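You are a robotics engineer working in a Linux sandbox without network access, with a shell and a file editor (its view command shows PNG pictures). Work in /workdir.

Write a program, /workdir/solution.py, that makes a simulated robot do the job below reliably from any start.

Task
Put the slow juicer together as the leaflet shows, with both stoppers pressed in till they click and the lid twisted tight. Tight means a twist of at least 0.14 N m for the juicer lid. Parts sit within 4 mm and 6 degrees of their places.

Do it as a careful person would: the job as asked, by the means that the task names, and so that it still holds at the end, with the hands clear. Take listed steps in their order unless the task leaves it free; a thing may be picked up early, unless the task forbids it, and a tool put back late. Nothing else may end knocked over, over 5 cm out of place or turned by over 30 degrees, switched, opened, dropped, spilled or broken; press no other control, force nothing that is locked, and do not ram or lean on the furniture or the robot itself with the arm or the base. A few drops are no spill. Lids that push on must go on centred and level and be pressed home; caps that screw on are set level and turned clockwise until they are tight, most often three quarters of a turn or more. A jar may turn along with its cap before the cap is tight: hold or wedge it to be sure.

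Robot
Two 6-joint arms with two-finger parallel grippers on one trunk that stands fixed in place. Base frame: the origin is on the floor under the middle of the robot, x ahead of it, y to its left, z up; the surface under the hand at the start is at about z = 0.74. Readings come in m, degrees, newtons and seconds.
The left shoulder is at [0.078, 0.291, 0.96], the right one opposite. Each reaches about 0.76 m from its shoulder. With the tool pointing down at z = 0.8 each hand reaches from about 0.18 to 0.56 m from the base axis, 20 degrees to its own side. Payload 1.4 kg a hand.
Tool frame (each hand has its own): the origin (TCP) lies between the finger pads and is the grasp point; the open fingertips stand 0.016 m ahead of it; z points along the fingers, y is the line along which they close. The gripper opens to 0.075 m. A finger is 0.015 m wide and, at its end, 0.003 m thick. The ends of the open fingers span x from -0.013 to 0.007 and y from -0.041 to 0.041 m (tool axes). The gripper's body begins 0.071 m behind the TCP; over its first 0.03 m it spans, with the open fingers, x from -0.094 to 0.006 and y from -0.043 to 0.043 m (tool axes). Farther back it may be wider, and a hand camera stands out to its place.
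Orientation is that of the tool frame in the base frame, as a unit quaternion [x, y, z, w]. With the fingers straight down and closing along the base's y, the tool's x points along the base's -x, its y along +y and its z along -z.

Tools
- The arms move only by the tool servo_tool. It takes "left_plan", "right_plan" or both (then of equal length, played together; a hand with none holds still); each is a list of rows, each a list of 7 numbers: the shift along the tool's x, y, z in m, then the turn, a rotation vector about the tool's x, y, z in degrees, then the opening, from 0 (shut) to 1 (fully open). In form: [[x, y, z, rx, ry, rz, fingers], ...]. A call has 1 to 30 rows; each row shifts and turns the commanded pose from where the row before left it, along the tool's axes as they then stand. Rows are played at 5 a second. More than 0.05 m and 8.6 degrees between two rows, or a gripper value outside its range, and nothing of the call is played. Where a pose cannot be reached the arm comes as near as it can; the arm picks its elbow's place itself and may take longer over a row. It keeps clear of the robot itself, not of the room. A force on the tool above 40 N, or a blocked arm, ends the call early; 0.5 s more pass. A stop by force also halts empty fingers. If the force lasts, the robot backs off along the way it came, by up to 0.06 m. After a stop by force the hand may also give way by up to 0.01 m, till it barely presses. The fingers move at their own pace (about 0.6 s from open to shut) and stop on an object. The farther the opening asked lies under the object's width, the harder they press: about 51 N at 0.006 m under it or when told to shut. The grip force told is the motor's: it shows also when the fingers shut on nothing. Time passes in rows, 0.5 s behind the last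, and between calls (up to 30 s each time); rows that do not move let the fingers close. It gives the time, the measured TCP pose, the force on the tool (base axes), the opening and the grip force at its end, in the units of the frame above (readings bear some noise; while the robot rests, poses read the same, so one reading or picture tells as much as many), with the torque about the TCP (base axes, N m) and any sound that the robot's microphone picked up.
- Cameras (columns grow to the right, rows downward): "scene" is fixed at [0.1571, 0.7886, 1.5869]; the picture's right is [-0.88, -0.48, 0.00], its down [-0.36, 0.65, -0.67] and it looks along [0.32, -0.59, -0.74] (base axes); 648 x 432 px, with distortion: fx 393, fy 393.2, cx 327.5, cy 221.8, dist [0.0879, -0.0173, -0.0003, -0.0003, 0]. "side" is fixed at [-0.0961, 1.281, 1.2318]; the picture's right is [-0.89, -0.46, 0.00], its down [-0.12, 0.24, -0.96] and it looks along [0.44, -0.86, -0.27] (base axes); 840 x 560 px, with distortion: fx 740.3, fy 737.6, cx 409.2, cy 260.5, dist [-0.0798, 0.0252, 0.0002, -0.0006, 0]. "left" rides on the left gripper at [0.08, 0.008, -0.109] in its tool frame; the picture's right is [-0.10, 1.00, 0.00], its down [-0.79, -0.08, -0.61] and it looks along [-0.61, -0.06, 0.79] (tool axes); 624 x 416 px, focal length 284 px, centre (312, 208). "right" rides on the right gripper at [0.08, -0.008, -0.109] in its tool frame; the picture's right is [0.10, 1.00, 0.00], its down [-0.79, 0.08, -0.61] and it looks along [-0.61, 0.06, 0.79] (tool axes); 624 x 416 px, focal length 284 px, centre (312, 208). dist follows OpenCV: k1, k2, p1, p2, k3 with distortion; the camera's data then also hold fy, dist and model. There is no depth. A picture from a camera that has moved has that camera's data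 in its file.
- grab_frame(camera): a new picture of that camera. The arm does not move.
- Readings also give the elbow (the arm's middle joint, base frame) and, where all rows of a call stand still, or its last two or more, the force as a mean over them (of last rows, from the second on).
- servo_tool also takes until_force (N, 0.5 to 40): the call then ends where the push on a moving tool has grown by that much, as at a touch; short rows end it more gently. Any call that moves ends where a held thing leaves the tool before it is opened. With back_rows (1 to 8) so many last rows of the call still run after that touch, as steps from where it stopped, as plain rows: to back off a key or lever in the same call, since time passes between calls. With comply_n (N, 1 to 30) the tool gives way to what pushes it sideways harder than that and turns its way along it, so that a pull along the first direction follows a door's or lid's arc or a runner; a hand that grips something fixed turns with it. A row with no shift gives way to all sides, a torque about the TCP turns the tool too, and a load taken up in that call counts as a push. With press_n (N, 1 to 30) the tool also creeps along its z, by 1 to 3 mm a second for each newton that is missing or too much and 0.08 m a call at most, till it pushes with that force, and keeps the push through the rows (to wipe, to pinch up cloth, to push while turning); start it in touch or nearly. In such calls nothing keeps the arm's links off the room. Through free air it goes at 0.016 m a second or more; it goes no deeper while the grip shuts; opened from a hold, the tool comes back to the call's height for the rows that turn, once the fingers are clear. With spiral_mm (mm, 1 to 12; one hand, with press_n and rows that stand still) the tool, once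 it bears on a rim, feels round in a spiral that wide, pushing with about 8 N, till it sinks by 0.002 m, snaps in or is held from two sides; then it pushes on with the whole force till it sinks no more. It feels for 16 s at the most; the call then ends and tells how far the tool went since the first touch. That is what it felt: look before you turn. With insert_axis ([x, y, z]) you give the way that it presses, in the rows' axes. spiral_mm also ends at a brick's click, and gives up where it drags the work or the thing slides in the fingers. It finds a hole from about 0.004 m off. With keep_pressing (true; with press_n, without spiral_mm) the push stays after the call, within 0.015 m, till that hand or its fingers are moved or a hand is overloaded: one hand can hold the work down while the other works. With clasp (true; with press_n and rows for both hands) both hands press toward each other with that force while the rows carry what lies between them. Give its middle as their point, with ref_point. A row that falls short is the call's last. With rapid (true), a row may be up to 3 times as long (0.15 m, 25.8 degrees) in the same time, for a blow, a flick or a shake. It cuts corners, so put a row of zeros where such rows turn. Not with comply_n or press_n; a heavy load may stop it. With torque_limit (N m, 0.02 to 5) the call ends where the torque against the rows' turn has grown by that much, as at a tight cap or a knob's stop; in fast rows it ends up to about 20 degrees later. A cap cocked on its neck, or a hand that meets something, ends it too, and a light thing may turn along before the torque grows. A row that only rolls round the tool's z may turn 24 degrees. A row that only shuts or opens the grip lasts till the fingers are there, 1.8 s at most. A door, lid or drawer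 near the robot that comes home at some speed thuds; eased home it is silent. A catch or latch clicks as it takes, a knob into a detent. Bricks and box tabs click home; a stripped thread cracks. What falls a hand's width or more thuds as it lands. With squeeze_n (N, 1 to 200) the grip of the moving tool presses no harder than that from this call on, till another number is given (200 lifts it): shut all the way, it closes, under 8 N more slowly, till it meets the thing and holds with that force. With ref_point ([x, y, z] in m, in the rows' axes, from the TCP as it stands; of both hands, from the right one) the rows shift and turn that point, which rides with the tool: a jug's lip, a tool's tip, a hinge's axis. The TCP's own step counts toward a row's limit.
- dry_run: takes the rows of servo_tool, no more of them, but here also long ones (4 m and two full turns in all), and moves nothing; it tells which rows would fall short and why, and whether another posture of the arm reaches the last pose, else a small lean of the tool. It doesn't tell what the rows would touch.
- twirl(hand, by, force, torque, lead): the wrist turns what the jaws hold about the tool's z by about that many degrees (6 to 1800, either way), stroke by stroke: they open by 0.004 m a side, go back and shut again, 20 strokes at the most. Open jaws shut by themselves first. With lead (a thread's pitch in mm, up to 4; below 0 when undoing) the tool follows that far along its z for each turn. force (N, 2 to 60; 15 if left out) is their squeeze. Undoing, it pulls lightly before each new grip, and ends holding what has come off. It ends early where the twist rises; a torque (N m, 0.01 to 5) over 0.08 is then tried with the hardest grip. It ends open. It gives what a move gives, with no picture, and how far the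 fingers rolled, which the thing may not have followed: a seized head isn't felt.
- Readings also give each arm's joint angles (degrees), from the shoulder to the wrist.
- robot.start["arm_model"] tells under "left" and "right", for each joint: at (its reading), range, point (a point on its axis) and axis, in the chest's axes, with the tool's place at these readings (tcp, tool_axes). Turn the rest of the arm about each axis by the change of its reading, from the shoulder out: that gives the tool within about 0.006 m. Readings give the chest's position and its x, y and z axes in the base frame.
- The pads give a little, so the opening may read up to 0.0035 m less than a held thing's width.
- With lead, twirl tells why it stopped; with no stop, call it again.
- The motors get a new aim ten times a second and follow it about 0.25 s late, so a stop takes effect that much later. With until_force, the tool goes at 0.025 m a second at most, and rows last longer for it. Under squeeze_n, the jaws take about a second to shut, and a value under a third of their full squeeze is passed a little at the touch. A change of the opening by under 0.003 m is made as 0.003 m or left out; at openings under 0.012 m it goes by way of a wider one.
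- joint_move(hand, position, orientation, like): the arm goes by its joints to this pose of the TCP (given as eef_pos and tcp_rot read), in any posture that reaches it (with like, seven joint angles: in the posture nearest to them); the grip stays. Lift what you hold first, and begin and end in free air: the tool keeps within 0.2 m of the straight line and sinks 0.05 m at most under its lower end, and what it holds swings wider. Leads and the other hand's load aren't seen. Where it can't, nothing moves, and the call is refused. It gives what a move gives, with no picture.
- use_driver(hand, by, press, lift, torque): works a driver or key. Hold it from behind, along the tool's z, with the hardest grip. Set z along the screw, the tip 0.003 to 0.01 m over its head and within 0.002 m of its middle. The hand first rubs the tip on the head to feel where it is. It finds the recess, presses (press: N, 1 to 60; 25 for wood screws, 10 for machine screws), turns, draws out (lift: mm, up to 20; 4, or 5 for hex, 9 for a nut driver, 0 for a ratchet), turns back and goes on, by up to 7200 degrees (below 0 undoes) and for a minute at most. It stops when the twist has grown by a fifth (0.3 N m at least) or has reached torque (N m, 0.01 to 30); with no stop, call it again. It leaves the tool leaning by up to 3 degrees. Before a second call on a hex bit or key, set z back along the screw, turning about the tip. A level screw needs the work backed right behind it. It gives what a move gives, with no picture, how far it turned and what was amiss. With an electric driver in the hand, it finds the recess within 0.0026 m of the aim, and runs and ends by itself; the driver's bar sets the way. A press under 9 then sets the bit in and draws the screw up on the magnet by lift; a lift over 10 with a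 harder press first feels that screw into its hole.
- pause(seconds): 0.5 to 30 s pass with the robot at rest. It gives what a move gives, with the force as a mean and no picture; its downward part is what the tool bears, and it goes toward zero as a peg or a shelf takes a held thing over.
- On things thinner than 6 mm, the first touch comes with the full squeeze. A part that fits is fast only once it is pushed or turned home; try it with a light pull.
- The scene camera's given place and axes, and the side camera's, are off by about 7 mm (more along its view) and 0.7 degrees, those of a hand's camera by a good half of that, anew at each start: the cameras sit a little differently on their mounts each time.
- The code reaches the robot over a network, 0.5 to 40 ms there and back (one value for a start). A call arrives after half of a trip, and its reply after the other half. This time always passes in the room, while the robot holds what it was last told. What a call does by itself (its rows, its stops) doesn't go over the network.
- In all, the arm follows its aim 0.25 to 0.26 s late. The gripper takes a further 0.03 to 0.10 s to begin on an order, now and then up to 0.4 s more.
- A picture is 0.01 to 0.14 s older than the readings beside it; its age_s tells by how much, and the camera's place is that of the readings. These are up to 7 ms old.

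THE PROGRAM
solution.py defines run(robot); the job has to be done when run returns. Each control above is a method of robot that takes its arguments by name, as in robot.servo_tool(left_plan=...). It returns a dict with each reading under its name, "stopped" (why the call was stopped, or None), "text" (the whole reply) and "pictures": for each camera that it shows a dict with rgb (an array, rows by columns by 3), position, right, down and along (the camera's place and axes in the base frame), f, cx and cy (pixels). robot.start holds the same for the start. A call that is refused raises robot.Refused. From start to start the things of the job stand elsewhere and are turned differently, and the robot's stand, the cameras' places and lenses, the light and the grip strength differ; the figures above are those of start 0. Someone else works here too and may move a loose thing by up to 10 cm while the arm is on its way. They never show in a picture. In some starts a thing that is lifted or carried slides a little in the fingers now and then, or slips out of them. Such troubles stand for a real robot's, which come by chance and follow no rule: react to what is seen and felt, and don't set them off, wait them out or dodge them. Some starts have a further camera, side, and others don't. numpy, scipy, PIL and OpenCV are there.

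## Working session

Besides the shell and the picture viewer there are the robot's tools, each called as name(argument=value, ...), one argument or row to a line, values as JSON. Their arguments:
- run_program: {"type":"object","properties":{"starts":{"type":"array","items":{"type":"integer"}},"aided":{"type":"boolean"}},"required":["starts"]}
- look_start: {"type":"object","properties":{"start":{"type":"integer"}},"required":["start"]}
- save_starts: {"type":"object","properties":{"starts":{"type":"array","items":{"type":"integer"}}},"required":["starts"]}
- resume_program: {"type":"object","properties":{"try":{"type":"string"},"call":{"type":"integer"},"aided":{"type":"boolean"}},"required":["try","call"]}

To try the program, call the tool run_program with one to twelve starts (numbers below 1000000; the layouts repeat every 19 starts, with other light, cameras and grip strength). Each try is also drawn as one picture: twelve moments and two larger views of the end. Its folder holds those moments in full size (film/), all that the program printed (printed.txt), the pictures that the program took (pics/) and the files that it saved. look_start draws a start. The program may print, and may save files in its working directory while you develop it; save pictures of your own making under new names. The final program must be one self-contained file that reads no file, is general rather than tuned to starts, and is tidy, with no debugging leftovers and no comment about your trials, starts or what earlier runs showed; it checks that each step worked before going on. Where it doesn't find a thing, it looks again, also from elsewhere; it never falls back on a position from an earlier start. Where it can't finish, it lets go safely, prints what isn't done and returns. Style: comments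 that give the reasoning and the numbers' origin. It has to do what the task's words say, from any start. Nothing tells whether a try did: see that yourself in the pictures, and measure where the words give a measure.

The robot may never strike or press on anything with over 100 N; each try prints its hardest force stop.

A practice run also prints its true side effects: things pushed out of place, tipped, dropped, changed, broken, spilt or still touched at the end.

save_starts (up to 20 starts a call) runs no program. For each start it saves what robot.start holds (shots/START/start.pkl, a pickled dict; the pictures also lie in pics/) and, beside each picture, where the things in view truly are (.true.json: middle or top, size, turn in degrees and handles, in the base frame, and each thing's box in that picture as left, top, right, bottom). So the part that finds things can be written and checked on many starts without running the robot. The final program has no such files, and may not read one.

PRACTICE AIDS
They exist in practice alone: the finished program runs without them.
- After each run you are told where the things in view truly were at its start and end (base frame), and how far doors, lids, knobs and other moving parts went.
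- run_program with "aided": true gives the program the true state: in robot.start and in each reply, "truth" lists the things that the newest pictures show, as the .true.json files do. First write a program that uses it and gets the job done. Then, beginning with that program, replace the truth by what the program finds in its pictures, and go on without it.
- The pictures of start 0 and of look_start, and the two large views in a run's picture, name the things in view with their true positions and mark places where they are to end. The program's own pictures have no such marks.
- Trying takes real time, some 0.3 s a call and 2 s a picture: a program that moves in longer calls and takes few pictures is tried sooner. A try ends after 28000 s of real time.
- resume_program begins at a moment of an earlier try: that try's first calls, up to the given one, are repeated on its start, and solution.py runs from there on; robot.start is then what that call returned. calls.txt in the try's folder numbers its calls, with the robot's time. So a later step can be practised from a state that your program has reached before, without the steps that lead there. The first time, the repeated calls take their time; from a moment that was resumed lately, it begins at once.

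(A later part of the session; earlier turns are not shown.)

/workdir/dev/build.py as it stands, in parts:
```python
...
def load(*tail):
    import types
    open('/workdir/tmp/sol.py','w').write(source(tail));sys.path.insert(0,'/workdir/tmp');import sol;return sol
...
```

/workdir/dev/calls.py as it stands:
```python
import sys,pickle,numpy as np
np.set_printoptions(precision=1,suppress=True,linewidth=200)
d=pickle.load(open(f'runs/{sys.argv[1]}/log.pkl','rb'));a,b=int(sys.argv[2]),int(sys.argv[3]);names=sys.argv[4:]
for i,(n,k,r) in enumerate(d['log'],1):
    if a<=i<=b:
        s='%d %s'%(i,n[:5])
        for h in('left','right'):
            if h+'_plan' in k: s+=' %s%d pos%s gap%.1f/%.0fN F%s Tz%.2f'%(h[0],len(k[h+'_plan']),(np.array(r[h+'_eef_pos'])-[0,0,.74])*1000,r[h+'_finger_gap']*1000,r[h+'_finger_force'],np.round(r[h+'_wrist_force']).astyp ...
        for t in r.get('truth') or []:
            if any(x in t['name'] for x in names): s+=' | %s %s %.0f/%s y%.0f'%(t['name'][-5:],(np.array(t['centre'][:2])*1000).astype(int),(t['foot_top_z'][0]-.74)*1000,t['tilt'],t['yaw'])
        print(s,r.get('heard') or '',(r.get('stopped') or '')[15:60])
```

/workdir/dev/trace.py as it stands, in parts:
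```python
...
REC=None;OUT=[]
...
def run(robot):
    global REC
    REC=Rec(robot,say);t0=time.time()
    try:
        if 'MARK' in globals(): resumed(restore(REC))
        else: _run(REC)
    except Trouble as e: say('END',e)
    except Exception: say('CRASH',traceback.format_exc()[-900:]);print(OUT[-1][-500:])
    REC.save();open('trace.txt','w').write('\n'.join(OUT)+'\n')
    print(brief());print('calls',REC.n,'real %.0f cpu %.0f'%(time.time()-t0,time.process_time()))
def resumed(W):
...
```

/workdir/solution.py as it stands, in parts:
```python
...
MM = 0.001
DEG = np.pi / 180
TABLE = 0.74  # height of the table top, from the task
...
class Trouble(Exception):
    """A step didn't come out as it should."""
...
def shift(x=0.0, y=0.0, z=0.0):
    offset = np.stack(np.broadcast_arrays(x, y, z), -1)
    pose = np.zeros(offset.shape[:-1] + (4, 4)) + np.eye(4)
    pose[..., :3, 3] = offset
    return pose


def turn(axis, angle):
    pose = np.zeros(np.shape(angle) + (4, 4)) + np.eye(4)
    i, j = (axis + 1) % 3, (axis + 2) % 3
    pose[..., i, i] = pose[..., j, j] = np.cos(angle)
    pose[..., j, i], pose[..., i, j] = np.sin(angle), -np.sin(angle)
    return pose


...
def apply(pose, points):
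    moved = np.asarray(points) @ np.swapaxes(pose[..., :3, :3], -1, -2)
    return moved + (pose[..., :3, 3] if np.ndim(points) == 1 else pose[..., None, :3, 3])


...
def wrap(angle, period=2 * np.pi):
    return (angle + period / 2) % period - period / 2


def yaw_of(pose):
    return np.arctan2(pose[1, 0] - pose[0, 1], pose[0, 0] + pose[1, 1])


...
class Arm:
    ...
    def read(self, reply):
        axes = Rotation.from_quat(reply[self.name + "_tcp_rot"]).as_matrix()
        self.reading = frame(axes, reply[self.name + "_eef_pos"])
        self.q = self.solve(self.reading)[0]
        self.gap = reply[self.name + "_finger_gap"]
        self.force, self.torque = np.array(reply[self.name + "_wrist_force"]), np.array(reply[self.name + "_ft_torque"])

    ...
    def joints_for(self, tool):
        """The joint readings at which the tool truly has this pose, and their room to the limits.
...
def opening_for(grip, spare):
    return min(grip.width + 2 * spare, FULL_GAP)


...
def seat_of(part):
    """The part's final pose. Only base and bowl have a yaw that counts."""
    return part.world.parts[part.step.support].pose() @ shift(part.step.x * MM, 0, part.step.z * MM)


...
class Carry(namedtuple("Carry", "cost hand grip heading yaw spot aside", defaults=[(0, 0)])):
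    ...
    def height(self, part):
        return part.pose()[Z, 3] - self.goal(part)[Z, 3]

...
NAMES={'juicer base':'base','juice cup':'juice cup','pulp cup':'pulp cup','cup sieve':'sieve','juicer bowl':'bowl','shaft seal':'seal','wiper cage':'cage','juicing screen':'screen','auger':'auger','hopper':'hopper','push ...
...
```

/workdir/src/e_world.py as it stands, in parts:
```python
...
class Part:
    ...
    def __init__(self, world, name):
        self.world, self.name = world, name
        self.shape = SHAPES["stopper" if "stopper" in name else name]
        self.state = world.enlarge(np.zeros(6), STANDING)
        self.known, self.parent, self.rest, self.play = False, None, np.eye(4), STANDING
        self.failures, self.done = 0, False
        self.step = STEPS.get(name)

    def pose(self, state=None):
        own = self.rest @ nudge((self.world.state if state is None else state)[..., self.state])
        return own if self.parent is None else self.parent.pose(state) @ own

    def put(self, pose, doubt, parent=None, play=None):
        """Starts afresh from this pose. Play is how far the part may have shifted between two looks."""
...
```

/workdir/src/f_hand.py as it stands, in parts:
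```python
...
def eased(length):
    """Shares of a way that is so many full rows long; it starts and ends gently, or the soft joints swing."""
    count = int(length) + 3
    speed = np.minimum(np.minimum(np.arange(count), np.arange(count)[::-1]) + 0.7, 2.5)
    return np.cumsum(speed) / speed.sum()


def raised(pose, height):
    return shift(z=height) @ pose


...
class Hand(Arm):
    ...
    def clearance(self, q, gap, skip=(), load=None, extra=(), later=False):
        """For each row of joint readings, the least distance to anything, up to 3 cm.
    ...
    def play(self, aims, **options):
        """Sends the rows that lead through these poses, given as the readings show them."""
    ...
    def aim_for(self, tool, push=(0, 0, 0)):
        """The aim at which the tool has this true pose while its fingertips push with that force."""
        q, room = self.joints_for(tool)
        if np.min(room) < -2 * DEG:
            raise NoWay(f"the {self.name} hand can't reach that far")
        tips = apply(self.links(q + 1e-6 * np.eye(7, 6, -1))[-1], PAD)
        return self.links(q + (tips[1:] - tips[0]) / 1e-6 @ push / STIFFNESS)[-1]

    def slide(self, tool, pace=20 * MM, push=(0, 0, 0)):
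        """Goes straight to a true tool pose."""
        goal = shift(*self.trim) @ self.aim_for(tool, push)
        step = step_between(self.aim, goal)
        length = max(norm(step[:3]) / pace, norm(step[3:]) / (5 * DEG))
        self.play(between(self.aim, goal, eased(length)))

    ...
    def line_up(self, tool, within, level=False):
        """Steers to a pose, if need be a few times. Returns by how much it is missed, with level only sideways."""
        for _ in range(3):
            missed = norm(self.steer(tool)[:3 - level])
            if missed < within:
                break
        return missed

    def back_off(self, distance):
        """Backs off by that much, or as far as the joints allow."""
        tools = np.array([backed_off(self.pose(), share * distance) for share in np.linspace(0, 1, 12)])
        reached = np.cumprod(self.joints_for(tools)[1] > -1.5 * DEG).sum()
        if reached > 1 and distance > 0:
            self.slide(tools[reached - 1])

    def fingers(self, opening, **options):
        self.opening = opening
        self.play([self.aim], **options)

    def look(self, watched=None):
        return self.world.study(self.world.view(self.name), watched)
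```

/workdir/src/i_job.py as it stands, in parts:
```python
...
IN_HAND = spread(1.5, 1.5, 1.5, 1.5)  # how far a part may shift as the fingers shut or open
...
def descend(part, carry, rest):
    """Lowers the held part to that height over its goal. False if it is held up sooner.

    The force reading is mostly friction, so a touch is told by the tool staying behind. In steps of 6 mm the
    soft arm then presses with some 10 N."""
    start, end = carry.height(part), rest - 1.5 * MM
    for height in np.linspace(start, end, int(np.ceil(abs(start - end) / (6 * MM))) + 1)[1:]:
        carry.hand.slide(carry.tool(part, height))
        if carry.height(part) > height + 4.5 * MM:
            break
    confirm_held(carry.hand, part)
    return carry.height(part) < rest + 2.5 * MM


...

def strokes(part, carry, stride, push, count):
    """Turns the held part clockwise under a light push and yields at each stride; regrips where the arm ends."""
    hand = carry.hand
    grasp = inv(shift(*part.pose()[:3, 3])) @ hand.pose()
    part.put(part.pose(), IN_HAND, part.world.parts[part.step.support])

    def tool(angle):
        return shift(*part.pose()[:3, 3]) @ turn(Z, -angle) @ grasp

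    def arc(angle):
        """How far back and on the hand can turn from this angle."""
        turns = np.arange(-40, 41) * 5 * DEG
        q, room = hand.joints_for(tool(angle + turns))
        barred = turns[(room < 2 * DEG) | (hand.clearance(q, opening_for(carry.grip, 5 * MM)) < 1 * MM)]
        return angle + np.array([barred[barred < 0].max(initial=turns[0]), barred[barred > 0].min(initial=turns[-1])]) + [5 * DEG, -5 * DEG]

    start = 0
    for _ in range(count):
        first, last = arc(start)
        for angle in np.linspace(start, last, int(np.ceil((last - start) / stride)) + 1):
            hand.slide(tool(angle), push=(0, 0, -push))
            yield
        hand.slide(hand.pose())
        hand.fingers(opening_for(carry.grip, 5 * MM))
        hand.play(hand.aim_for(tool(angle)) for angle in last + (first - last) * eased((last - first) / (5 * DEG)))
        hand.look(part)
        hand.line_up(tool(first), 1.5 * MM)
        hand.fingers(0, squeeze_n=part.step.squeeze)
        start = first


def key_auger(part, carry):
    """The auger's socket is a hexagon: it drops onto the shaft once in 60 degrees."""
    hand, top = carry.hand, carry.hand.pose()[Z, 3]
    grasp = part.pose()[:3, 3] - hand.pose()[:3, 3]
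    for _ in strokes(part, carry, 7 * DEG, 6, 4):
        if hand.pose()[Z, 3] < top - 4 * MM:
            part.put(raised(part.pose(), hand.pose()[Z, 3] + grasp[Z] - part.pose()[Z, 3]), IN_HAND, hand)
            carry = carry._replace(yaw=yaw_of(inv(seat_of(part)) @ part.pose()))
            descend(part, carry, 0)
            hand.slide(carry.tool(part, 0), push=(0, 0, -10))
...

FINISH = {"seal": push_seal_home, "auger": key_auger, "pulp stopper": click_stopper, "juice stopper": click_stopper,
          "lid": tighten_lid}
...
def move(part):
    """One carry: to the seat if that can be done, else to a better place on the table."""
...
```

View /workdir/runs/027_start38/film.png

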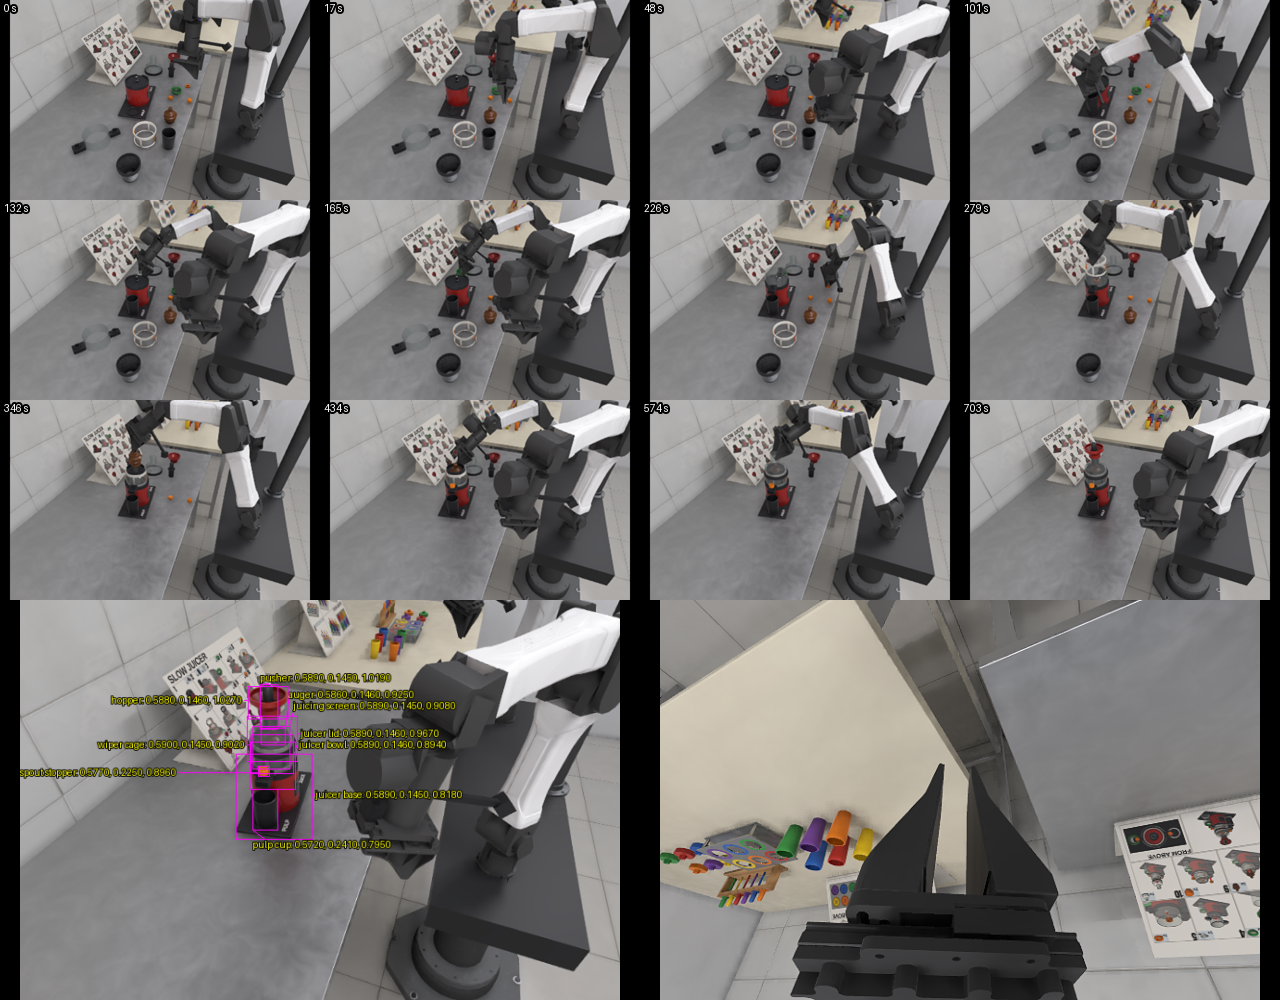

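```bash
cd /workdir; python3 dev/calls.py 027_start38 403 440 lid bowl seal auger | cut -c1-230; python3 - <<'E'
import pickle
d=pickle.load(open('runs/027_start38/log.pkl','rb'))
print([t for t in d['log'][437][2].get('truth') or [] if 'lid' in t['name'] or 'bowl' in t['name']])
E
```

```text
403 servo l3 pos[579.6 148.7 275.9] gap41.2/31N F[-2  1  0] Tz0.02 |  bowl [588 146] 125/0 y-80 |  seal [589 145] 129/0 y-135 | auger [589 145] 137/0 y160 | r lid [589 146] 179/0 y-148  
404 grab_ |  bowl [588 146] 125/0 y-80 |  seal [589 145] 129/0 y-135 | auger [589 145] 137/0 y160 | r lid [589 146] 179/0 y-148  
405 servo l3 pos[579.9 148.8 275.1] gap41.2/30N F[-4  0 -1] Tz-0.01 |  bowl [589 146] 125/0 y-80 |  seal [589 145] 129/0 y-135 | auger [589 145] 137/0 y160 | r lid [589 146] 179/0 y-148  
406 servo l5 pos[580.1 152.1 275.1] gap41.2/31N F[-3  0  1] Tz-0.03 |  bowl [589 146] 125/0 y-80 |  seal [589 145] 129/0 y-135 | auger [589 145] 137/0 y160 | r lid [589 146] 179/0 y-163  
407 servo l5 pos[581.  154.7 275. ] gap41.2/30N F[0 0 0] Tz0.05 |  bowl [589 146] 125/0 y-80 |  seal [589 145] 129/0 y-135 | auger [589 145] 137/0 y160 | r lid [589 146] 178/0 y-178  
408 servo l5 pos[583.4 156.6 274.2] gap41.2/31N F[-6 -1 -2] Tz0.06 |  bowl [589 146] 125/0 y-81 |  seal [589 145] 129/0 y-135 | auger [589 145] 137/0 y160 | r lid [589 146] 178/0 y167  
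409 servo l5 pos[586.5 157.4 274.2] gap41.2/30N F[-7 -1 -3] Tz0.04 |  bowl [589 146] 125/0 y-81 |  seal [589 145] 129/0 y-135 | auger [589 145] 137/0 y160 | r lid [590 146] 178/0 y152  
410 servo l3 pos[586.8 157.1 275. ] gap41.2/31N F[4 0 3] Tz0.01 |  bowl [589 146] 125/0 y-81 |  seal [589 145] 129/0 y-135 | auger [589 145] 137/0 y160 | r lid [590 146] 177/0 y152  
411 servo l1 pos[589.4 158.  278. ] gap52.2/0N F[-2  0 -1] Tz0.03 |  bowl [589 146] 125/0 y-80 |  seal [589 145] 129/1 y-135 | auger [588 145] 137/1 y160 | r lid [589 146] 178/0 y152  
412 servo l28 pos[585.2 139.9 272.2] gap52.2/0N F[-3  2 -1] Tz-0.03 |  bowl [589 146] 125/0 y-80 |  seal [589 145] 129/1 y-135 | auger [588 145] 137/1 y160 | r lid [589 146] 178/0 y152  
413 grab_ |  bowl [589 146] 125/0 y-80 |  seal [589 145] 129/1 y-135 | auger [588 145] 137/1 y160 | r lid [589 146] 178/0 y152  
414 servo l3 pos[586.  138.9 270.5] gap52.2/0N F[-2  3 -1] Tz-0.03 |  bowl [589 146] 125/0 y-80 |  seal [589 145] 129/1 y-135 | auger [588 145] 137/1 y160 | r lid [589 146] 178/0 y152  
415 servo l3 pos[583.5 138.7 265.6] gap52.2/0N F[ 2 -3  1] Tz0.01 |  bowl [589 146] 125/0 y-80 |  seal [589 145] 129/1 y-135 | auger [588 145] 137/1 y160 | r lid [589 146] 178/0 y152  
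416 servo l3 pos[583.9 139.8 266.7] gap52.2/0N F[ 3 -1  1] Tz-0.04 |  bowl [589 146] 125/0 y-80 |  seal [589 145] 129/1 y-135 | auger [588 145] 137/1 y160 | r lid [589 146] 178/0 y152  
417 servo l1 pos[584.1 140.1 268.7] gap41.6/29N F[-2  1  0] Tz0.01 |  bowl [589 146] 125/0 y-80 |  seal [589 145] 129/1 y-135 | auger [588 145] 137/1 y160 | r lid [589 146] 178/0 y152  
418 servo l3 pos[583.8 139.7 268.2] gap41.6/29N F[-1  1  1] Tz0.01 |  bowl [589 146] 125/0 y-81 |  seal [589 145] 129/1 y-135 | auger [588 145] 137/1 y160 | r lid [589 146] 178/0 y152  
419 servo l6 pos[582.7 142.  271.2] gap41.6/29N F[ 5 -3  4] Tz0.09 |  bowl [589 145] 125/0 y-81 |  seal [589 145] 129/1 y-135 | auger [588 145] 137/1 y160 | r lid [589 145] 177/0 y134  
420 servo l6 pos[581.  143.9 272.4] gap41.6/30N F[2 0 4] Tz0.04 |  bowl [589 145] 125/0 y-81 |  seal [589 145] 129/1 y-135 | auger [588 145] 137/1 y160 | r lid [589 145] 177/0 y116  
421 servo l6 pos[580.3 146.8 273.6] gap41.6/30N F[ 1 -1  1] Tz0.02 |  bowl [589 145] 125/0 y-81 |  seal [589 145] 129/1 y-135 | auger [588 145] 137/1 y160 | r lid [589 145] 177/0 y99  
422 servo l6 pos[578.9 150.5 274.1] gap41.6/30N F[ 4 -1  3] Tz0.09 |  bowl [588 146] 125/0 y-81 |  seal [589 145] 129/1 y-135 | auger [588 145] 137/1 y160 | r lid [588 146] 176/0 y81  
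423 servo l6 pos[579.2 153.4 273.7] gap41.6/29N F[-1 -2  0] Tz0.05 |  bowl [588 146] 125/0 y-81 |  seal [589 145] 129/1 y-135 | auger [588 145] 137/1 y160 | r lid [588 146] 176/0 y63  
424 servo l6 pos[581.4 156.2 272.6] gap41.6/29N F[-4 -2  1] Tz0.13 |  bowl [588 146] 125/0 y-81 |  seal [589 145] 129/1 y-135 | auger [588 145] 137/1 y160 | r lid [588 146] 175/0 y45  
425 servo l6 pos[586.3 158.2 272.4] gap41.9/31N F[-6 -3 -1] Tz0.93 |  bowl [589 146] 125/0 y-82 |  seal [589 145] 129/1 y-135 | auger [588 145] 137/1 y160 | r lid [589 147] 175/0 y29  
426 servo l3 pos[585.9 158.2 273.5] gap41.8/30N F[-3 -1 -2] Tz0.00 |  bowl [589 146] 125/0 y-82 |  seal [589 145] 129/0 y-135 | auger [588 145] 137/0 y160 | r lid [589 147] 175/0 y30  
427 servo l1 pos[585.7 158.3 272.5] gap52.7/0N F[3 0 0] Tz-0.01 |  bowl [589 146] 125/0 y-82 |  seal [589 145] 129/0 y-135 | auger [588 145] 137/0 y160 | r lid [589 146] 175/0 y30  
428 servo l28 pos[583.8 139.  270.4] gap52.7/0N F[-4  4 -2] Tz-0.05 |  bowl [589 146] 125/0 y-82 |  seal [589 145] 129/0 y-135 | auger [588 145] 137/0 y160 | r lid [589 146] 175/0 y30  
429 grab_ |  bowl [589 146] 125/0 y-82 |  seal [589 145] 129/0 y-135 | auger [588 145] 137/0 y160 | r lid [589 146] 175/0 y30  
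430 servo l3 pos[583.3 139.4 265.8] gap52.7/0N F[ 1 -2  1] Tz-0.04 |  bowl [589 146] 125/0 y-82 |  seal [589 145] 129/0 y-135 | auger [588 145] 137/0 y160 | r lid [589 146] 175/0 y30  
431 servo l1 pos[583.3 139.6 267.1] gap42.1/30N F[ 2 -2  2] Tz-0.05 |  bowl [589 146] 125/0 y-82 |  seal [589 145] 129/0 y-135 | auger [588 145] 137/0 y160 | r lid [589 146] 175/0 y30  
432 servo l3 pos[583.3 140.3 266.4] gap42.1/30N F[ 4 -3  5] Tz-0.08 |  bowl [589 146] 125/0 y-82 |  seal [589 145] 129/0 y-135 | auger [588 145] 137/0 y160 | r lid [589 146] 175/0 y30  
433 servo l6 pos[585.2 143.  270. ] gap41.2/26N F[2 0 0] Tz0.60 |  bowl [588 146] 124/1 y-82 |  seal [589 145] 129/1 y-135 | auger [588 145] 137/1 y160 | r lid [587 146] 175/1 y30  
434 servo l6 pos[585.2 145.  273.4] gap41.8/29N F[ 8 -2  2] Tz0.34 |  bowl [588 146] 124/2 y-82 |  seal [588 145] 130/1 y-135 | auger [587 145] 138/1 y160 | r lid [586 147] 174/2 y30  
435 servo l6 pos[584.8 149.2 276.8] gap41.0/26N F[ 8 -3  3] Tz0.54 |  bowl [587 147] 121/4 y-82 |  seal [588 145] 131/4 y-135 | auger [586 146] 138/4 y160 | r lid [582 149] 173/4 y30  
436 servo l6 pos[583.7 150.2 277.3] gap40.7/28N F[ 4 -5  0] Tz0.56 |  bowl [587 147] 121/4 y-82 |  seal [588 145] 132/4 y-135 | auger [586 146] 138/4 y160 | r lid [582 150] 172/5 y29  
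437 servo l3 pos[584.7 149.9 278.6] gap40.7/28N F[ 0 -2  0] Tz0.17 |  bowl [587 147] 121/4 y-82 |  seal [588 145] 132/4 y-135 | auger [586 146] 138/4 y160 | r lid [582 150] 173/4 y30  
438 servo l1 pos[584.7 150.3 278.2] gap52.6/0N F[2 0 0] Tz-0.01 |  bowl [589 146] 125/0 y-81 |  seal [588 145] 132/4 y-135 | auger [586 146] 138/4 y160 | r lid [589 146] 175/0 y30  
439 servo l5 pos[560.3 162.8 320.8] gap52.6/0N F[ 2  0 -1] Tz0.03 |  bowl [589 146] 125/0 y-81 |  seal [588 145] 132/4 y-135 | auger [586 146] 138/4 y160 | r lid [589 146] 175/0 y30  
440 servo l17 pos[221.3 499.8 280.2] gap52.6/0N F[0 0 0] Tz0.00 |  bowl [589 146] 125/0 y-81 |  seal [588 145] 132/4 y-135 | auger [586 146] 138/4 y160 | r lid [589 146] 175/0 y30  
[{'name': 'juicer bowl', 'centre': [0.589, 0.146, 0.894], 'size': [0.2, 0.108, 0.058], 'yaw': -81.0, 'tilt': 0, 'foot_top_z': [0.865, 0.923]}, {'name': 'juicer lid', 'centre': [0.589, 0.146, 0.967], 'size': [0.117, 0.117, 0.105], 'yaw': 30.0, 'tilt': 0, 'foot_top_z': [0.915, 1.02]}]
```

```bash
cd /workdir; for s in 40 43 52; do echo "=== $s"; grep -n -A12 '== .* lid' runs/027_start$s/trace.txt | grep -E 'finished|descend|==' | cut -c1-170; done; grep -E 'finished|moved' runs/027_start43/trace.txt | cut -c1-150
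```

```text
=== 40
140:== 376 lid right tilt50 cost3.0 
144:== 422 lid right tilt50 cost3.0 
152-  descend 444 True aside [0. 0.] F [2. 2. 2.]
153-  finished 467 True  off[-0.  0.  0.] lean0 err[ 1 -2 -1] foot175 tilt0 F [-0. -5. -1.] T [ 3.7 -0.1  8. ]
155-== 470 hopper right tilt35 cost2.3 
=== 43
151:== 405 lid left tilt45 cost3.0 
159-  descend 429 True aside [0. 0.] F [ 1. -1.  3.]
160-  finished 461 True  off[-0. -0.  0.] lean0 err[ 6 -4 -3] foot173 tilt3 F [ 2. -3. -2.] T [-1.1 -0.7  3.9]
162-== 464 hopper right tilt55 cost3.5 
=== 52
135:== 364 lid left tilt65 cost3.6 
143-  descend 391 True aside [0. 0.] F [1. 0. 1.]
144-  finished 414 True  off[-0.  0.  0.] lean0 err[-1 -1 -2] foot175 tilt0 F [-6.  0.  2.] T [ 0.2 -2.6  7.6]
146-== 417 hopper right tilt45 cost2.5 
  moved 62 pulp cup True
  moved 87 juice cup False
  moved 115 juice cup True
  moved 143 sieve True
  moved 167 bowl False
  moved 198 bowl True
  moved 224 seal False
  finished 253 True  off[-3.2  2.  -8.4] lean1 err[-2  2 -9] foot129 tilt2 F [ 1. -1. 23.] T [ 0.  -0.1  0.2]
  moved 257 seal True
  moved 289 cage True
  moved 319 screen True
  finished 346 True  off[-1.8 -1.7 -1.8] lean1 err[-1 -1 -2] foot137 tilt1 F [-1. -1.  3.] T [-1.  -1.6  0.1]
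  moved 350 auger True
  finished 373 True  off[ 3.7  1.  -2.9] lean1 err[ 3  2 -4] foot146 tilt1 F [-10.  -1.  16.] T [-0.4 -0.1 -0.5]
  moved 376 pulp stopper True
  finished 402 True  off[-8.9  0.4 -8.4] lean2 err[-6 -1 -9] foot146 tilt0 F [ 5. -0. 13.] T [ 0.2 -0.8 -0.2]
  moved 405 juice stopper True
  finished 461 True  off[-0. -0.  0.] lean0 err[ 6 -4 -3] foot173 tilt3 F [ 2. -3. -2.] T [-1.1 -0.7  3.9]
  moved 464 lid True
  moved 492 hopper True
  moved 523 pusher True
```

```bash
cd /workdir; python3 dev/calls.py 027_start43 430 462 lid bowl | grep -v 'gap5' | cut -c1-150;  python3 dev/calls.py 027_start40 460 467 lid bowl | cut -c1-150; python3 dev/calls.py 027_start52 408 414 lid bowl | cut -c1-150
```

```text
430 servo l3 pos[488.3 112.4 272.1] gap41.6/28N F[-2  0  0] Tz0.03 |  bowl [491 110] 125/0 y1 | r lid [491 110] 179/0 y27  
431 servo l6 pos[489.5 113.4 272.1] gap41.6/28N F[-2  1  1] Tz0.05 |  bowl [491 110] 124/1 y1 | r lid [491 109] 178/1 y10  
432 servo l6 pos[490.4 114.1 272. ] gap41.6/29N F[-3  1  0] Tz0.02 |  bowl [491 110] 124/0 y1 | r lid [491 109] 178/0 y-8  
433 servo l6 pos[492.3 115.  271.7] gap41.6/28N F[-3  1 -1] Tz0.06 |  bowl [491 110] 124/1 y1 | r lid [492 109] 178/1 y-26  
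434 servo l6 pos[493.7 114.7 272.3] gap41.6/28N F[-4  1 -1] Tz0.01 |  bowl [491 110] 124/1 y1 | r lid [492 109] 177/1 y-43  
435 servo l3 pos[494.4 112.9 272.9] gap41.6/28N F[-5  1 -4] Tz-0.04 |  bowl [491 110] 124/1 y1 | r lid [493 109] 177/1 y-43  
438 grab_ |  bowl [490 110] 125/0 y1 | r lid [490 110] 177/0 y-43  
442 servo l1 pos[486.3 106.8 271.6] gap41.8/28N F[-2  2  0] Tz-0.05 |  bowl [490 110] 125/0 y1 | r lid [490 110] 177/0 y-43  
443 servo l3 pos[486.2 106.6 271.2] gap41.8/28N F[1 0 5] Tz-0.04 |  bowl [490 110] 125/0 y1 | r lid [490 110] 177/0 y-43  
444 servo l6 pos[487.  108.9 270.3] gap41.8/28N F[-2  2  0] Tz0.01 |  bowl [491 110] 125/0 y1 | r lid [491 110] 177/0 y-61  
445 servo l6 pos[486.7 110.6 270. ] gap41.8/29N F[1 0 1] Tz0.02 |  bowl [491 110] 125/0 y0 | r lid [491 110] 177/0 y-79  
446 servo l6 pos[486.  112.5 270. ] gap41.8/28N F[ 4 -1  3] Tz0.02 |  bowl [490 110] 125/0 y0 | r lid [490 110] 176/0 y-98  
447 servo l6 pos[486.1 113.6 269.3] gap41.8/28N F[-1  1  0] Tz0.03 |  bowl [489 110] 125/0 y-1 | r lid [489 110] 176/0 y-116  
448 servo l6 pos[487.  115.8 269.1] gap41.8/27N F[-2 -1  0] Tz0.09 |  bowl [488 110] 125/0 y-1 | r lid [488 110] 175/0 y-135  
449 servo l6 pos[488.5 116.6 269. ] gap41.8/28N F[-3  0  0] Tz0.28 |  bowl [488 110] 125/0 y-1 | r lid [488 110] 175/0 y-153  
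450 servo l6 pos[491.4 117.9 269.9] gap41.8/28N F[-4 -2  0] Tz0.75 |  bowl [489 111] 124/1 y-1 | r lid [490 112] 174/1 y-155  
451 servo l3 pos[491.6 118.2 270.3] gap41.8/28N F[-6 -1 -1] Tz0.09 |  bowl [489 111] 124/1 y-1 | r lid [490 112] 174/1 y-155  
454 grab_ |  bowl [488 110] 125/0 y-1 | r lid [488 110] 175/0 y-155  
456 servo l1 pos[485.2 107.7 271.2] gap41.8/28N F[ 3 -3  4] Tz0.04 |  bowl [488 110] 125/0 y-1 | r lid [488 110] 175/0 y-155  
457 servo l3 pos[485.3 107.5 270.6] gap41.8/28N F[-3  2  2] Tz0.02 |  bowl [488 110] 125/0 y0 | r lid [488 110] 175/0 y-155  
458 servo l6 pos[488.2 110.9 270.9] gap41.0/27N F[ 2 -2  5] Tz0.53 |  bowl [488 110] 124/1 y-1 | r lid [488 111] 175/1 y-155  
459 servo l6 pos[492.4 110.2 271.8] gap41.0/27N F[ 5 -3 -1] Tz0.34 |  bowl [488 110] 124/1 y-1 | r lid [486 111] 174/1 y-155  
460 servo l6 pos[496.7 110.5 273.6] gap40.2/26N F[ 7 -3 -1] Tz0.54 |  bowl [487 111] 122/2 y-1 | r lid [485 113] 174/2 y-155  
461 servo l6 pos[495.2 110.4 274. ] gap39.7/28N F[ 2 -3 -2] Tz0.39 |  bowl [487 111] 122/3 y-1 | r lid [484 114] 173/3 y-155  
462 servo l3 pos[496.2 110.4 274.5] gap39.7/28N F[ 0  0 -2] Tz0.06 |  bowl [487 111] 122/3 y-1 | r lid [484 114] 173/3 y-155  
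460 servo r6 pos[428.1 -17.  273.1] gap42.2/29N F[5 2 3] Tz0.07 |  bowl [428 -13] 125/0 y176 | r lid [428 -13] 177/0 y153  
461 servo r6 pos[426.6 -17.3 273.4] gap42.2/30N F[2 2 0] Tz0.06 |  bowl [428 -13] 125/0 y177 | r lid [428 -13] 177/0 y135  
462 servo r6 pos[423.8 -17.4 273.5] gap42.2/29N F[-2 -1  0] Tz-0.02 |  bowl [427 -13] 125/0 y178 | r lid [427 -14] 176/0 y117  
463 servo r6 pos[421.6 -15.3 273.9] gap42.2/29N F[2 2 1] Tz0.05 |  bowl [426 -13] 125/0 y177 | r lid [427 -13] 176/0 y100  
464 servo r6 pos[419.4 -13.7 273.6] gap42.2/29N F[1 1 0] Tz0.07 |  bowl [426 -13] 125/0 y177 | r lid [426 -14] 175/0 y83  
465 servo r6 pos[418.5 -11.2 272.9] gap42.2/29N F[ 0 -2  0] Tz0.24 |  bowl [426 -13] 125/0 y176 | r lid [426 -13] 175/0 y66  
466 servo r6 pos[415.5  -7.6 272.3] gap41.8/28N F[-1 -2  1] Tz0.42 |  bowl [426 -12] 125/0 y176 | r lid [426 -12] 175/0 y59  
467 servo r6 pos[419.   -5.6 271.9] gap42.2/30N F[ 0 -5 -1] Tz0.80 |  bowl [426 -12] 125/0 y176 | r lid [426 -12] 175/0 y58  
408 servo l6 pos[461.8  58.2 271.7] gap41.4/27N F[ 2 -2  1] Tz0.02 |  bowl [472  60] 125/0 y-87 | r lid [472  60] 177/0 y5  
409 servo l6 pos[463.4  61.8 272.3] gap41.4/26N F[ 2 -2  1] Tz0.05 |  bowl [471  60] 125/0 y-87 | r lid [471  60] 176/0 y-13  
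410 servo l6 pos[465.   64.5 272. ] gap41.4/27N F[ 0 -1  1] Tz0.05 |  bowl [471  61] 125/0 y-86 | r lid [471  61] 176/0 y-30  
411 servo l6 pos[468.2  66.8 271.4] gap41.4/27N F[-2 -2 -1] Tz0.10 |  bowl [471  61] 125/0 y-86 | r lid [471  61] 175/0 y-48  
412 servo l6 pos[471.5  68.  270. ] gap41.4/27N F[-2 -2  0] Tz0.25 |  bowl [471  61] 125/0 y-87 | r lid [471  61] 175/0 y-65  
413 servo l6 pos[475.6  67.8 269.1] gap42.1/32N F[-3 -3  0] Tz0.65 |  bowl [472  61] 124/1 y-87 | r lid [472  62] 175/1 y-67  
414 servo l6 pos[477.6  68.5 267.1] gap41.8/30N F[-6  0  2] Tz0.76 |  bowl [472  61] 125/0 y-87 | r lid [472  61] 175/0 y-67  
```

```bash
cd /workdir; awk '/== .* pulp stopper/{p=1} /== .* lid/{p=0} p' runs/027_start52/trace.txt | grep -v '  look' | cut -c1-130; echo; awk '/== .* juice cup/{p=1} /== .* cage/{p=0} p' runs/027_start43/trace.txt | cut -c1-130 | grep -B4 -A2 -E 'moved.*False'; echo;  grep -B7 -A2 -E 'moved.*False' runs/027_start40/trace.txt | cut -c1-130
```

```text
== 271 pulp stopper right tilt50 cost2.0 
    held 283 q0.51 n27 j1 L1  at[ 416. -276.   40.] err[ 1 -3  0] foot39 tilt0 gap22.0
    held 286 q0.55 n27 j2 L1  off[-2.4  0.5 20. ] lean0 err[-1 -1 -1] foot166 tilt1 gap22.3
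    held 289 q0.55 n27 j2 L1  off[-0.9  0.3 13.7] lean0 err[-1 -1  0] foot159 tilt1 gap22.3
    held 293 q0.51 n18 j1 L1  off[1.2 0.  5. ] lean1 err[-2 -1 -1] foot150 tilt2 gap22.3
  descend 293 False aside [0. 0.] F [-3. -2.  4.]
    held 296 q0.55 n27 j1 L1  off[ 0.2 -0.2 12.2] lean1 err[-3 -1 -1] foot157 tilt2 gap22.3
    held 300 q0.55 n16 j0 L1  off[ 0.6 -0.1  4.1] lean1 err[-3 -1 -1] foot149 tilt2 gap22.3
  descend 300 False aside [0. 0.] F [-2.  1.  6.]
    held 303 q0.43 n27 j1 L1  off[1.3 0.1 7.4] lean0 err[-3 -1 -1] foot152 tilt2 gap22.3
    held 307 q0.52 n18 j0 L1  off[ 1.3 -0.2  5.3] lean1 err[-3 -2 -1] foot151 tilt2 gap22.3
  descend 307 False aside [1.8 0. ] F [-2.  3.  7.]
    held 310 q0.54 n28 j1 L1  off[ 0.5  0.  10.8] lean1 err[-5  0  0] foot156 tilt2 gap22.3
    held 314 q0.50 n14 j0 L1  off[-1.4  0.5  1.8] lean1 err[-4 -1  0] foot147 tilt2 gap22.3
  descend 314 True aside [-1.5  1.1] F [1. 2. 3.]
   [315]  {'heard': 'snap'}
  finished 315 True  off[-0.5 -6.5 -4.3] lean1 err[-3 -7 -5] foot146 tilt0 F [-1.  7. 12.] T [-0.5  0.2 -0.6]
  moved 318 pulp stopper True
== 318 juice stopper right tilt25 cost1.1 
    held 330 q0.00 n0 j-1 L7  at[ 333. -127.   38.] err[ 0 -2 -2] foot39 tilt0 gap21.6
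    held 332 q0.50 n28 j0 L1  off[ 1.8  0.3 22.5] lean1 err[ 0  1 -1] foot169 tilt1 gap22.3
    held 335 q0.51 n29 j0 L1  off[-1.  -1.1 11.8] lean1 err[ 0  0 -1] foot158 tilt1 gap22.3
    held 339 q0.44 n21 j0 L1  off[0.4 0.5 4.3] lean1 err[ 1  1 -2] foot152 tilt1 gap22.3
  descend 339 False aside [0. 0.] F [-3. -1.  4.]
    held 342 q0.51 n29 j0 L1  off[ 0.5  0.3 10.7] lean1 err[ 0  0 -1] foot157 tilt1 gap22.3
    held 346 q0.45 n22 j0 L1  off[-0.3 -0.2  3.5] lean1 err[ 0  0 -2] foot150 tilt1 gap22.3
  descend 346 False aside [0. 0.] F [1. 0. 6.]
    held 349 q0.49 n29 j0 L1  off[ 1.1  1.3 11.3] lean0 err[ 0 -1 -1] foot158 tilt1 gap22.3
    held 353 q0.44 n21 j0 L1  off[0.8 0.3 4.2] lean1 err[ 0  0 -3] foot151 tilt1 gap22.3
  descend 353 False aside [1.8 0. ] F [ 0. -1. 10.]
    held 356 q0.50 n29 j0 L1  off[-1.   0.   8.4] lean0 err[ 0  0 -1] foot155 tilt1 gap22.3
    held 360 q0.45 n22 j0 L1  off[-0.4  0.3  3. ] lean1 err[ 0  0 -3] foot150 tilt1 gap22.3
  descend 360 True aside [-1.5  1.1] F [2. 0. 8.]
   [361]  {'heard': 'snap'}
  finished 361 True  off[-2.   2.5 -2.6] lean0 err[-1  2 -3] foot146 tilt0 F [ 0. -5. 12.] T [-0.3  1.3  0.4]
  moved 364 juice stopper True

    held 79 q0.52 n69 j1 L1  at[359. -59.  10.] err[-1 -1 -1] foot9 tilt0 gap55.9
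    held 83 q0.52 n70 j1 L1  at[360. -60.   0.] err[ 0 -1 -1] foot0 tilt0 gap55.9
  descend 83 True aside [0. 0.] F [-1. -0.  1.]
    look 87 q0.50 n70 j0 L1  at[360. -60.   0.] err[-1 -1 -1] foot0 tilt0 gap67.0
  moved 87 juice cup False
== 87 juice cup left tilt25 cost1.3 
    look 90 q0.58 n71 j1 L1  at[360. -60.   0.] err[-1 -1 -1] foot0 tilt0 gap74.8
--
    held 159 q0.54 n318 j0 L1  at[539. 322.  11.] err[ 1  2 -2] foot10 tilt1 gap3.2
    held 163 q0.52 n332 j5 L1  at[541. 321.  -1.] err[ 0  1 -3] foot0 tilt1 gap3.5
  descend 163 True aside [0. 0.] F [-3.  0.  2.]
    look 167 q0.57 n276 j1 L1  at[541. 322.  -0.] err[ 0  2 -1] foot0 tilt0 gap13.5
  moved 167 bowl False
== 167 bowl left tilt20 cost2.1 
    look 169 q0.62 n269 j12 L1  at[541. 321.  -0.] err[ 1  1 -1] foot0 tilt0 gap21.3
--
    held 216 q0.59 n49 j1 L1  at[300. -81.  11.] err[ 0  0 -3] foot12 tilt2 gap24.6
    held 220 q0.55 n48 j1 L1  at[300. -81.  -2.] err[ 0  1 -4] foot0 tilt2 gap24.6
  descend 220 True aside [0. 0.] F [-0. -2.  0.]
    look 224 q0.79 n51 j2 L1  at[299. -82.   0.] err[ 0  1 -1] foot0 tilt0 gap34.6
  moved 224 seal False
== 224 seal left tilt25 cost3.0 
    look 227 q0.75 n64 j3 L1  at[299. -82.   0.] err[ 0  0 -1] foot0 tilt0 gap42.4

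    look 151 q0.71 n85 j6 L1  at[ 218. -116.    0.] err[ 0 -2 -1] foot0 tilt0 gap43.5
    held 155 q0.72 n51 j2 L1  at[ 218. -115.   39.] err[ 0 -2 -1] foot39 tilt0 gap24.8
    held 157 q0.65 n51 j1 L1  at[ 362. -158.   36.] err[ 0 -2 -2] foot37 tilt1 gap24.8
    held 160 q0.63 n51 j1 L1  at[ 359. -159.   10.] err[ 1 -1 -3] foot11 tilt2 gap24.8
    held 164 q0.61 n50 j3 L1  at[ 359. -159.   -1.] err[ 1 -1 -2] foot0 tilt0 gap24.8
  descend 164 True aside [0. 0.] F [0. 0. 2.]
    look 168 q0.83 n52 j2 L1  at[ 359. -160.    0.] err[ 1 -1 -1] foot0 tilt0 gap34.7
  moved 168 seal False
== 168 seal right tilt20 cost3.1 
    look 170 q0.76 n65 j3 L1  at[ 359. -159.    0.] err[ 1 -1 -1] foot0 tilt0 gap42.8
--
    look 306 q0.69 n71 j1 L1  at[ 227. -376.    0.] err[ 2 -3 -1] foot0 tilt0 gap40.8
    held 310 q0.67 n34 j1 L1  at[ 226. -377.   40.] err[ 2 -4 -1] foot40 tilt0 gap21.8
    held 312 q0.67 n34 j0 L1  at[ 423. -158.   35.] err[ 1 -1 -3] foot37 tilt0 gap21.8
    held 315 q0.65 n34 j0 L1  at[ 420. -159.   10.] err[ 1  0 -4] foot12 tilt0 gap21.8
    held 319 q0.66 n34 j0 L1  at[ 419. -159.   -1.] err[ 1  0 -3] foot1 tilt0 gap21.8
  descend 319 True aside [0. 0.] F [-0.  0.  1.]
    look 323 q0.82 n54 j0 L1  at[ 419. -160.    0.] err[ 0 -1 -1] foot0 tilt0 gap33.0
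  moved 323 pulp stopper False
== 323 pulp stopper right tilt25 cost1.2 
    look 325 q0.79 n59 j1 L1  at[ 419. -160.   -0.] err[ 0 -1 -1] foot0 tilt0 gap40.8
```

```bash
cd /workdir; cat dev/exp10.py; python3 - <<'E'
import pickle,glob,numpy as np
np.set_printoptions(precision=0,suppress=True)
for f in sorted(glob.glob('runs/02[0-6]*/log.pkl')):
    d=pickle.load(open(f,'rb'));L=d['log']
    for i,(n,k,r) in enumerate(L):
        if 'left the tool' in str(r.get('stopped')):
            h='left' if 'left_plan' in k else 'right'
            j=i
            while j>0 and not('squeeze_n' in L[j][1]): j-=1
            prev=[x for x in L[j:i] if 'time' in x[2] and h+'_eef_pos' in x[2]]
            print(f.split('/')[1],i+1,'calls since grip',i-j,'rows',len(k[h+'_plan']),'t %.1f'%(r['time']-L[j][2]['time']),'dt %.1f'%(r['time']-prev[-1][2]['time']),'grip at',np.array(L[j][2][h+'_eef_pos'])*1000-[0,0,740],'now',np.array(r[h+'_eef_pos'])*1000-[0,0,740],'gap %.0f'%(L[j][2][h+'_finger_gap']*1000))
E
```

```text
# how well do the different grips hold, and how do parts land when they slip
def _run(robot):
    W=World(robot);survey(W);out=set();names=['juice cup','pulp cup','sieve','screen','juice cup','pulp cup','hopper','pusher','auger','cage','juice stopper','lid','seal']
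    count=0;rng=np.random.default_rng(int(abs(robot.start['left_eef_pos'][0])*1e4))
    for k in range(32):
        p=W.parts[names[k%len(names)]]
        if p.name in out: continue
        step=STEPS[p.name];kind=''
        if 'cup' in p.name:
            h=rng.integers(2);sq=[20,45][rng.integers(2)];step=step._replace(holds=[CUP_HOLDS[h]],squeeze=sq);kind='%s%d'%('AW'[h],sq)
        p.step=step;grips=grips_for(p)
        costs=np.array([stance_costs(h,p,p.pose(),grips,.1,9*MM) for h in W.arms])+np.array([[g.cost] for g in grips])
        if not np.isfinite(costs.min()): continue
        a,g,h=np.unravel_index(costs.argmin(),costs.shape);spot=shift(*p.pose()[:2,3],TABLE)@turn(Z,yaw_of(p.pose()))
        c=Carry(0,W.arms[a],grips[g],HEADINGS[h],0,spot);hand=c.hand;t0=true_of(REC,p)['centre'];stage='take'
        try:
            take(p,c);stage='up';count+=1
            hand.travel(hand.joints_for(c.tool(p,.1))[0]);confirm_held(hand,p);stage='down'
            bring(p,c);let_go(p,c);hand.slide(backed_off(hand.pose(),.05));confirm(hand,p);say('ok',p.name,kind)
        except Lost as e:
            held=hand.load is not None;hand.load=None;hand.fingers(min(hand.gap+.01,.075));robot.pause(seconds=2);robot.grab_frame(camera='scene')
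            t=true_of(REC,p);s='%s n%d %s %s %s held%d tcp%.0f moved%s foot%.0f tilt%s'%(REC.n,count,p.name,kind,stage,held,(hand.pose()[2,3]-TABLE)*1000,np.round((np.array(t['centre'])-t0)[:2]*1000),(t['foot_top_z'][0]-TABLE)*1000,t['tilt'])
            if held: print(s)
            say('SLIP',s)
            if t['tilt']<5:
                try: relocate(p)
                except Trouble: out.add(p.name);p.known=True
            else:
                out.add(p.name);p.put(shift(*t['centre'][:2],TABLE),STANDING)
        except Trouble as e:
            say('T',e)
            if hand.load: break
    print('carries',count)
def brief(): return ''
023_start38 198 calls since grip 22 rows 3 t 24.3 dt 1.8 grip at [359. -75.  24.] now [587. 146. 184.] gap 25
023_start42 156 calls since grip 4 rows 16 t 4.3 dt 2.8 grip at [314. -81.  19.] now [403. -11. 210.] gap 25
023_start42 175 calls since grip 1 rows 5 t 2.6 dt 2.6 grip at [389. -41.  19.] now [388. -39.  58.] gap 25
023_start46 97 calls since grip 1 rows 5 t 1.8 dt 1.8 grip at [248. -63.  33.] now [248. -64.  74.] gap 56
024_start41 77 calls since grip 3 rows 19 t 4.2 dt 2.7 grip at [ 533. -394.   90.] now [ 504. -274.  216.] gap 56
024_start42 73 calls since grip 1 rows 5 t 2.5 dt 2.5 grip at [ 266. -170.   79.] now [ 266. -170.  119.] gap 56
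025_start46 366 calls since grip 5 rows 5 t 5.0 dt 2.0 grip at [209.   9.  19.] now [211.  10.  57.] gap 25
025_start49 236 calls since grip 5 rows 5 t 5.1 dt 2.0 grip at [270. -50.  95.] now [270. -51. 130.] gap 23
025_start49 356 calls since grip 1 rows 4 t 1.8 dt 1.8 grip at [277. 154.  24.] now [276. 154.  62.] gap 26
025_start49 451 calls since grip 3 rows 5 t 3.4 dt 2.1 grip at [385. 422.  83.] now [387. 424. 183.] gap 4
```

```bash
cd /workdir; python3 - <<'E'
import re
p='src/f_hand.py';s=open(p).read()
s=s.replace('''    def back_off(self, distance):''','''    def wiggle(self):
        """Two small circles. A chamfer can't centre a part against the joints' friction, unless these move."""
        angles, radii = np.arange(18) * 45 * DEG, np.r_[2, [4] * 14, 2, 0, 0] * MM
        self.play(shift(radii * np.cos(angles), radii * np.sin(angles)) @ self.aim)

    def back_off(self, distance):''')
open(p,'w').write(s)
p='src/i_job.py';s=open(p).read()
s=s.replace('''        if carry.height(part) > height + 4.5 * MM:
            break
''','''        if carry.height(part) > height + 4 * MM:
            carry.hand.wiggle()
            if carry.height(part) > height + 4 * MM:
                break
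''')
a=s.index('def strokes(');b=s.index('FINISH = {')
s=s[:a]+'''def strokes(part, carry, stride, push, count):
    """Turns the held part clockwise under a light push and yields at each stride; regrips where the arm ends."""
    hand = carry.hand
    grasp = inv(shift(*part.pose()[:3, 3])) @ hand.pose()
    part.put(part.pose(), IN_HAND, part.world.parts[part.step.support])

    def tool(angle):
        return shift(*part.pose()[:3, 3]) @ turn(Z, -angle) @ grasp

    def arc(angle):
        """How far back and on the hand can turn from this angle."""
        turns = np.arange(-40, 41) * 5 * DEG
        q, room = hand.joints_for(tool(angle + turns))
        barred = turns[(room < 2 * DEG) | (hand.clearance(q, opening_for(carry.grip, 5 * MM)) < 1 * MM)]
        return (angle + barred[barred < 0].max(initial=turns[0]) + 5 * DEG,
                angle + barred[barred > 0].min(initial=turns[-1]) - 5 * DEG)

    start = 0
    for _ in range(count):
        first, last = arc(start)
        angles = np.linspace(start, last, int(np.ceil((last - start) / stride)) + 1)
        for angle, advance in zip(angles, np.diff(angles, prepend=start)):
            hand.slide(tool(angle), push=(0, 0, -push))
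            part.turned += advance
            yield
        hand.slide(hand.pose())
        hand.fingers(opening_for(carry.grip, 5 * MM))
        hand.play(hand.aim_for(tool(angle)) for angle in last + (first - last) * eased((last - first) / (5 * DEG)))
        hand.look(part)
        hand.line_up(tool(first), 1.5 * MM)
        hand.fingers(0, squeeze_n=part.step.squeeze)
        start = first


def key_auger(part, carry):
    """The auger's socket is a hexagon: it drops onto the shaft once in 60 degrees."""
    hand, top = carry.hand, carry.hand.pose()[Z, 3]
    grasp = part.pose()[:3, 3] - hand.pose()[:3, 3]
    for _ in strokes(part, carry, 7 * DEG, 6, 4):
        if hand.pose()[Z, 3] < top - 4 * MM:
            part.put(raised(part.pose(), hand.pose()[Z, 3] + grasp[Z] - part.pose()[Z, 3]), IN_HAND, hand)
            carry = carry._replace(yaw=yaw_of(inv(seat_of(part)) @ part.pose()))
            descend(part, carry, 0)
            hand.slide(carry.tool(part, 0), push=(0, 0, -10))
            return True
    raise Trouble("the auger doesn't drop onto the shaft")


def tighten_lid(part, carry):
    """The thread runs at under 0.1 N m for half a turn and then ends hard.

    Beyond that the fingers slip on the chute and tip the bowl, hence the short strides and the stop at once."""
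    hand, binding = carry.hand, 0
    for _ in strokes(part, carry, 8 * DEG, 3, 10):
        twist = hand.torque + np.cross(hand.pose()[:3, 3] - part.pose()[:3, 3], hand.force)
        # The 0.14 N m asked for, and the joints' friction of up to 0.15 N m that the reading may include.
        hard = twist[Z] > 0.38
        if hard and part.turned > 135 * DEG:
            part.put(seat_of(part), IN_HAND, hand)
            part.done = True
            return True
        binding = binding + 1 if hard else 0
        if binding == 3:
            raise Trouble("the lid binds before the end of its thread")
    raise Trouble("the lid doesn't get tight")


'''+s[b:]
open(p,'w').write(s)
p='src/e_world.py';s=open(p).read()
s=s.replace("self.failures, self.done = 0, False","self.failures, self.turned, self.done = 0, 0.0, False")
open(p,'w').write(s)
E
cat >> dev/trace.py <<'E'
def verdict():
    """the end by the truth: parts that are off their seats"""
    T={}
    for r in [REC.start]+[e[2] for e in REC.log]:
        seen=r.get('truth') or [];st=[t for t in seen if 'stopper' in t['name']]
        for t in seen:
            if t['name'] in NAMES: T[NAMES[t['name']]]=t
        if len(st)==2: T['s']=st
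    if 'base' not in T: return ''
    b=T['base'];B=shift(b['centre'][0],b['centre'][1],TABLE)@turn(Z,b['yaw']*DEG);out=[]
    mid={'pulp cup':(-98.6,55),'juice cup':(98.6,55),'sieve':(98.6,96),'bowl':(0,154),'seal':(0,133),'cage':(0,162),'screen':(0,168),'auger':(0,181),'lid':(0,227.3),'hopper':(0,287),'pusher':(0,279)}
    items=[(n,T[n],m) for n,m in mid.items() if n in T]+[('stopper',t,(79.9*np.sign(apply(inv(B),t['centre'])[0]),156)) for t in T.get('s',[])]
    for n,t,(x,z) in items:
        e=apply(inv(B),t['centre'])*1000-[x,0,z];yaw=wrap((t['yaw']-b['yaw'])*DEG,np.pi*(2 if n=='bowl' else 1))/DEG if n in('bowl','cage') else 0
        if norm(e)>2.8 or t['tilt']>3 or abs(yaw)>3.5: out.append('%s%s t%s y%.0f'%(n,e,t['tilt'],yaw))
    return 'OFF '+'; '.join(out) if out else 'all seated'
E
sed -i "s/print(brief());print('calls'/print(brief());print(verdict(),'| calls'/" dev/trace.py; python3 dev/build.py aid rec trace; python3 -c "import ast;ast.parse(open('solution.py').read())"
```

```text
1960 lines
```

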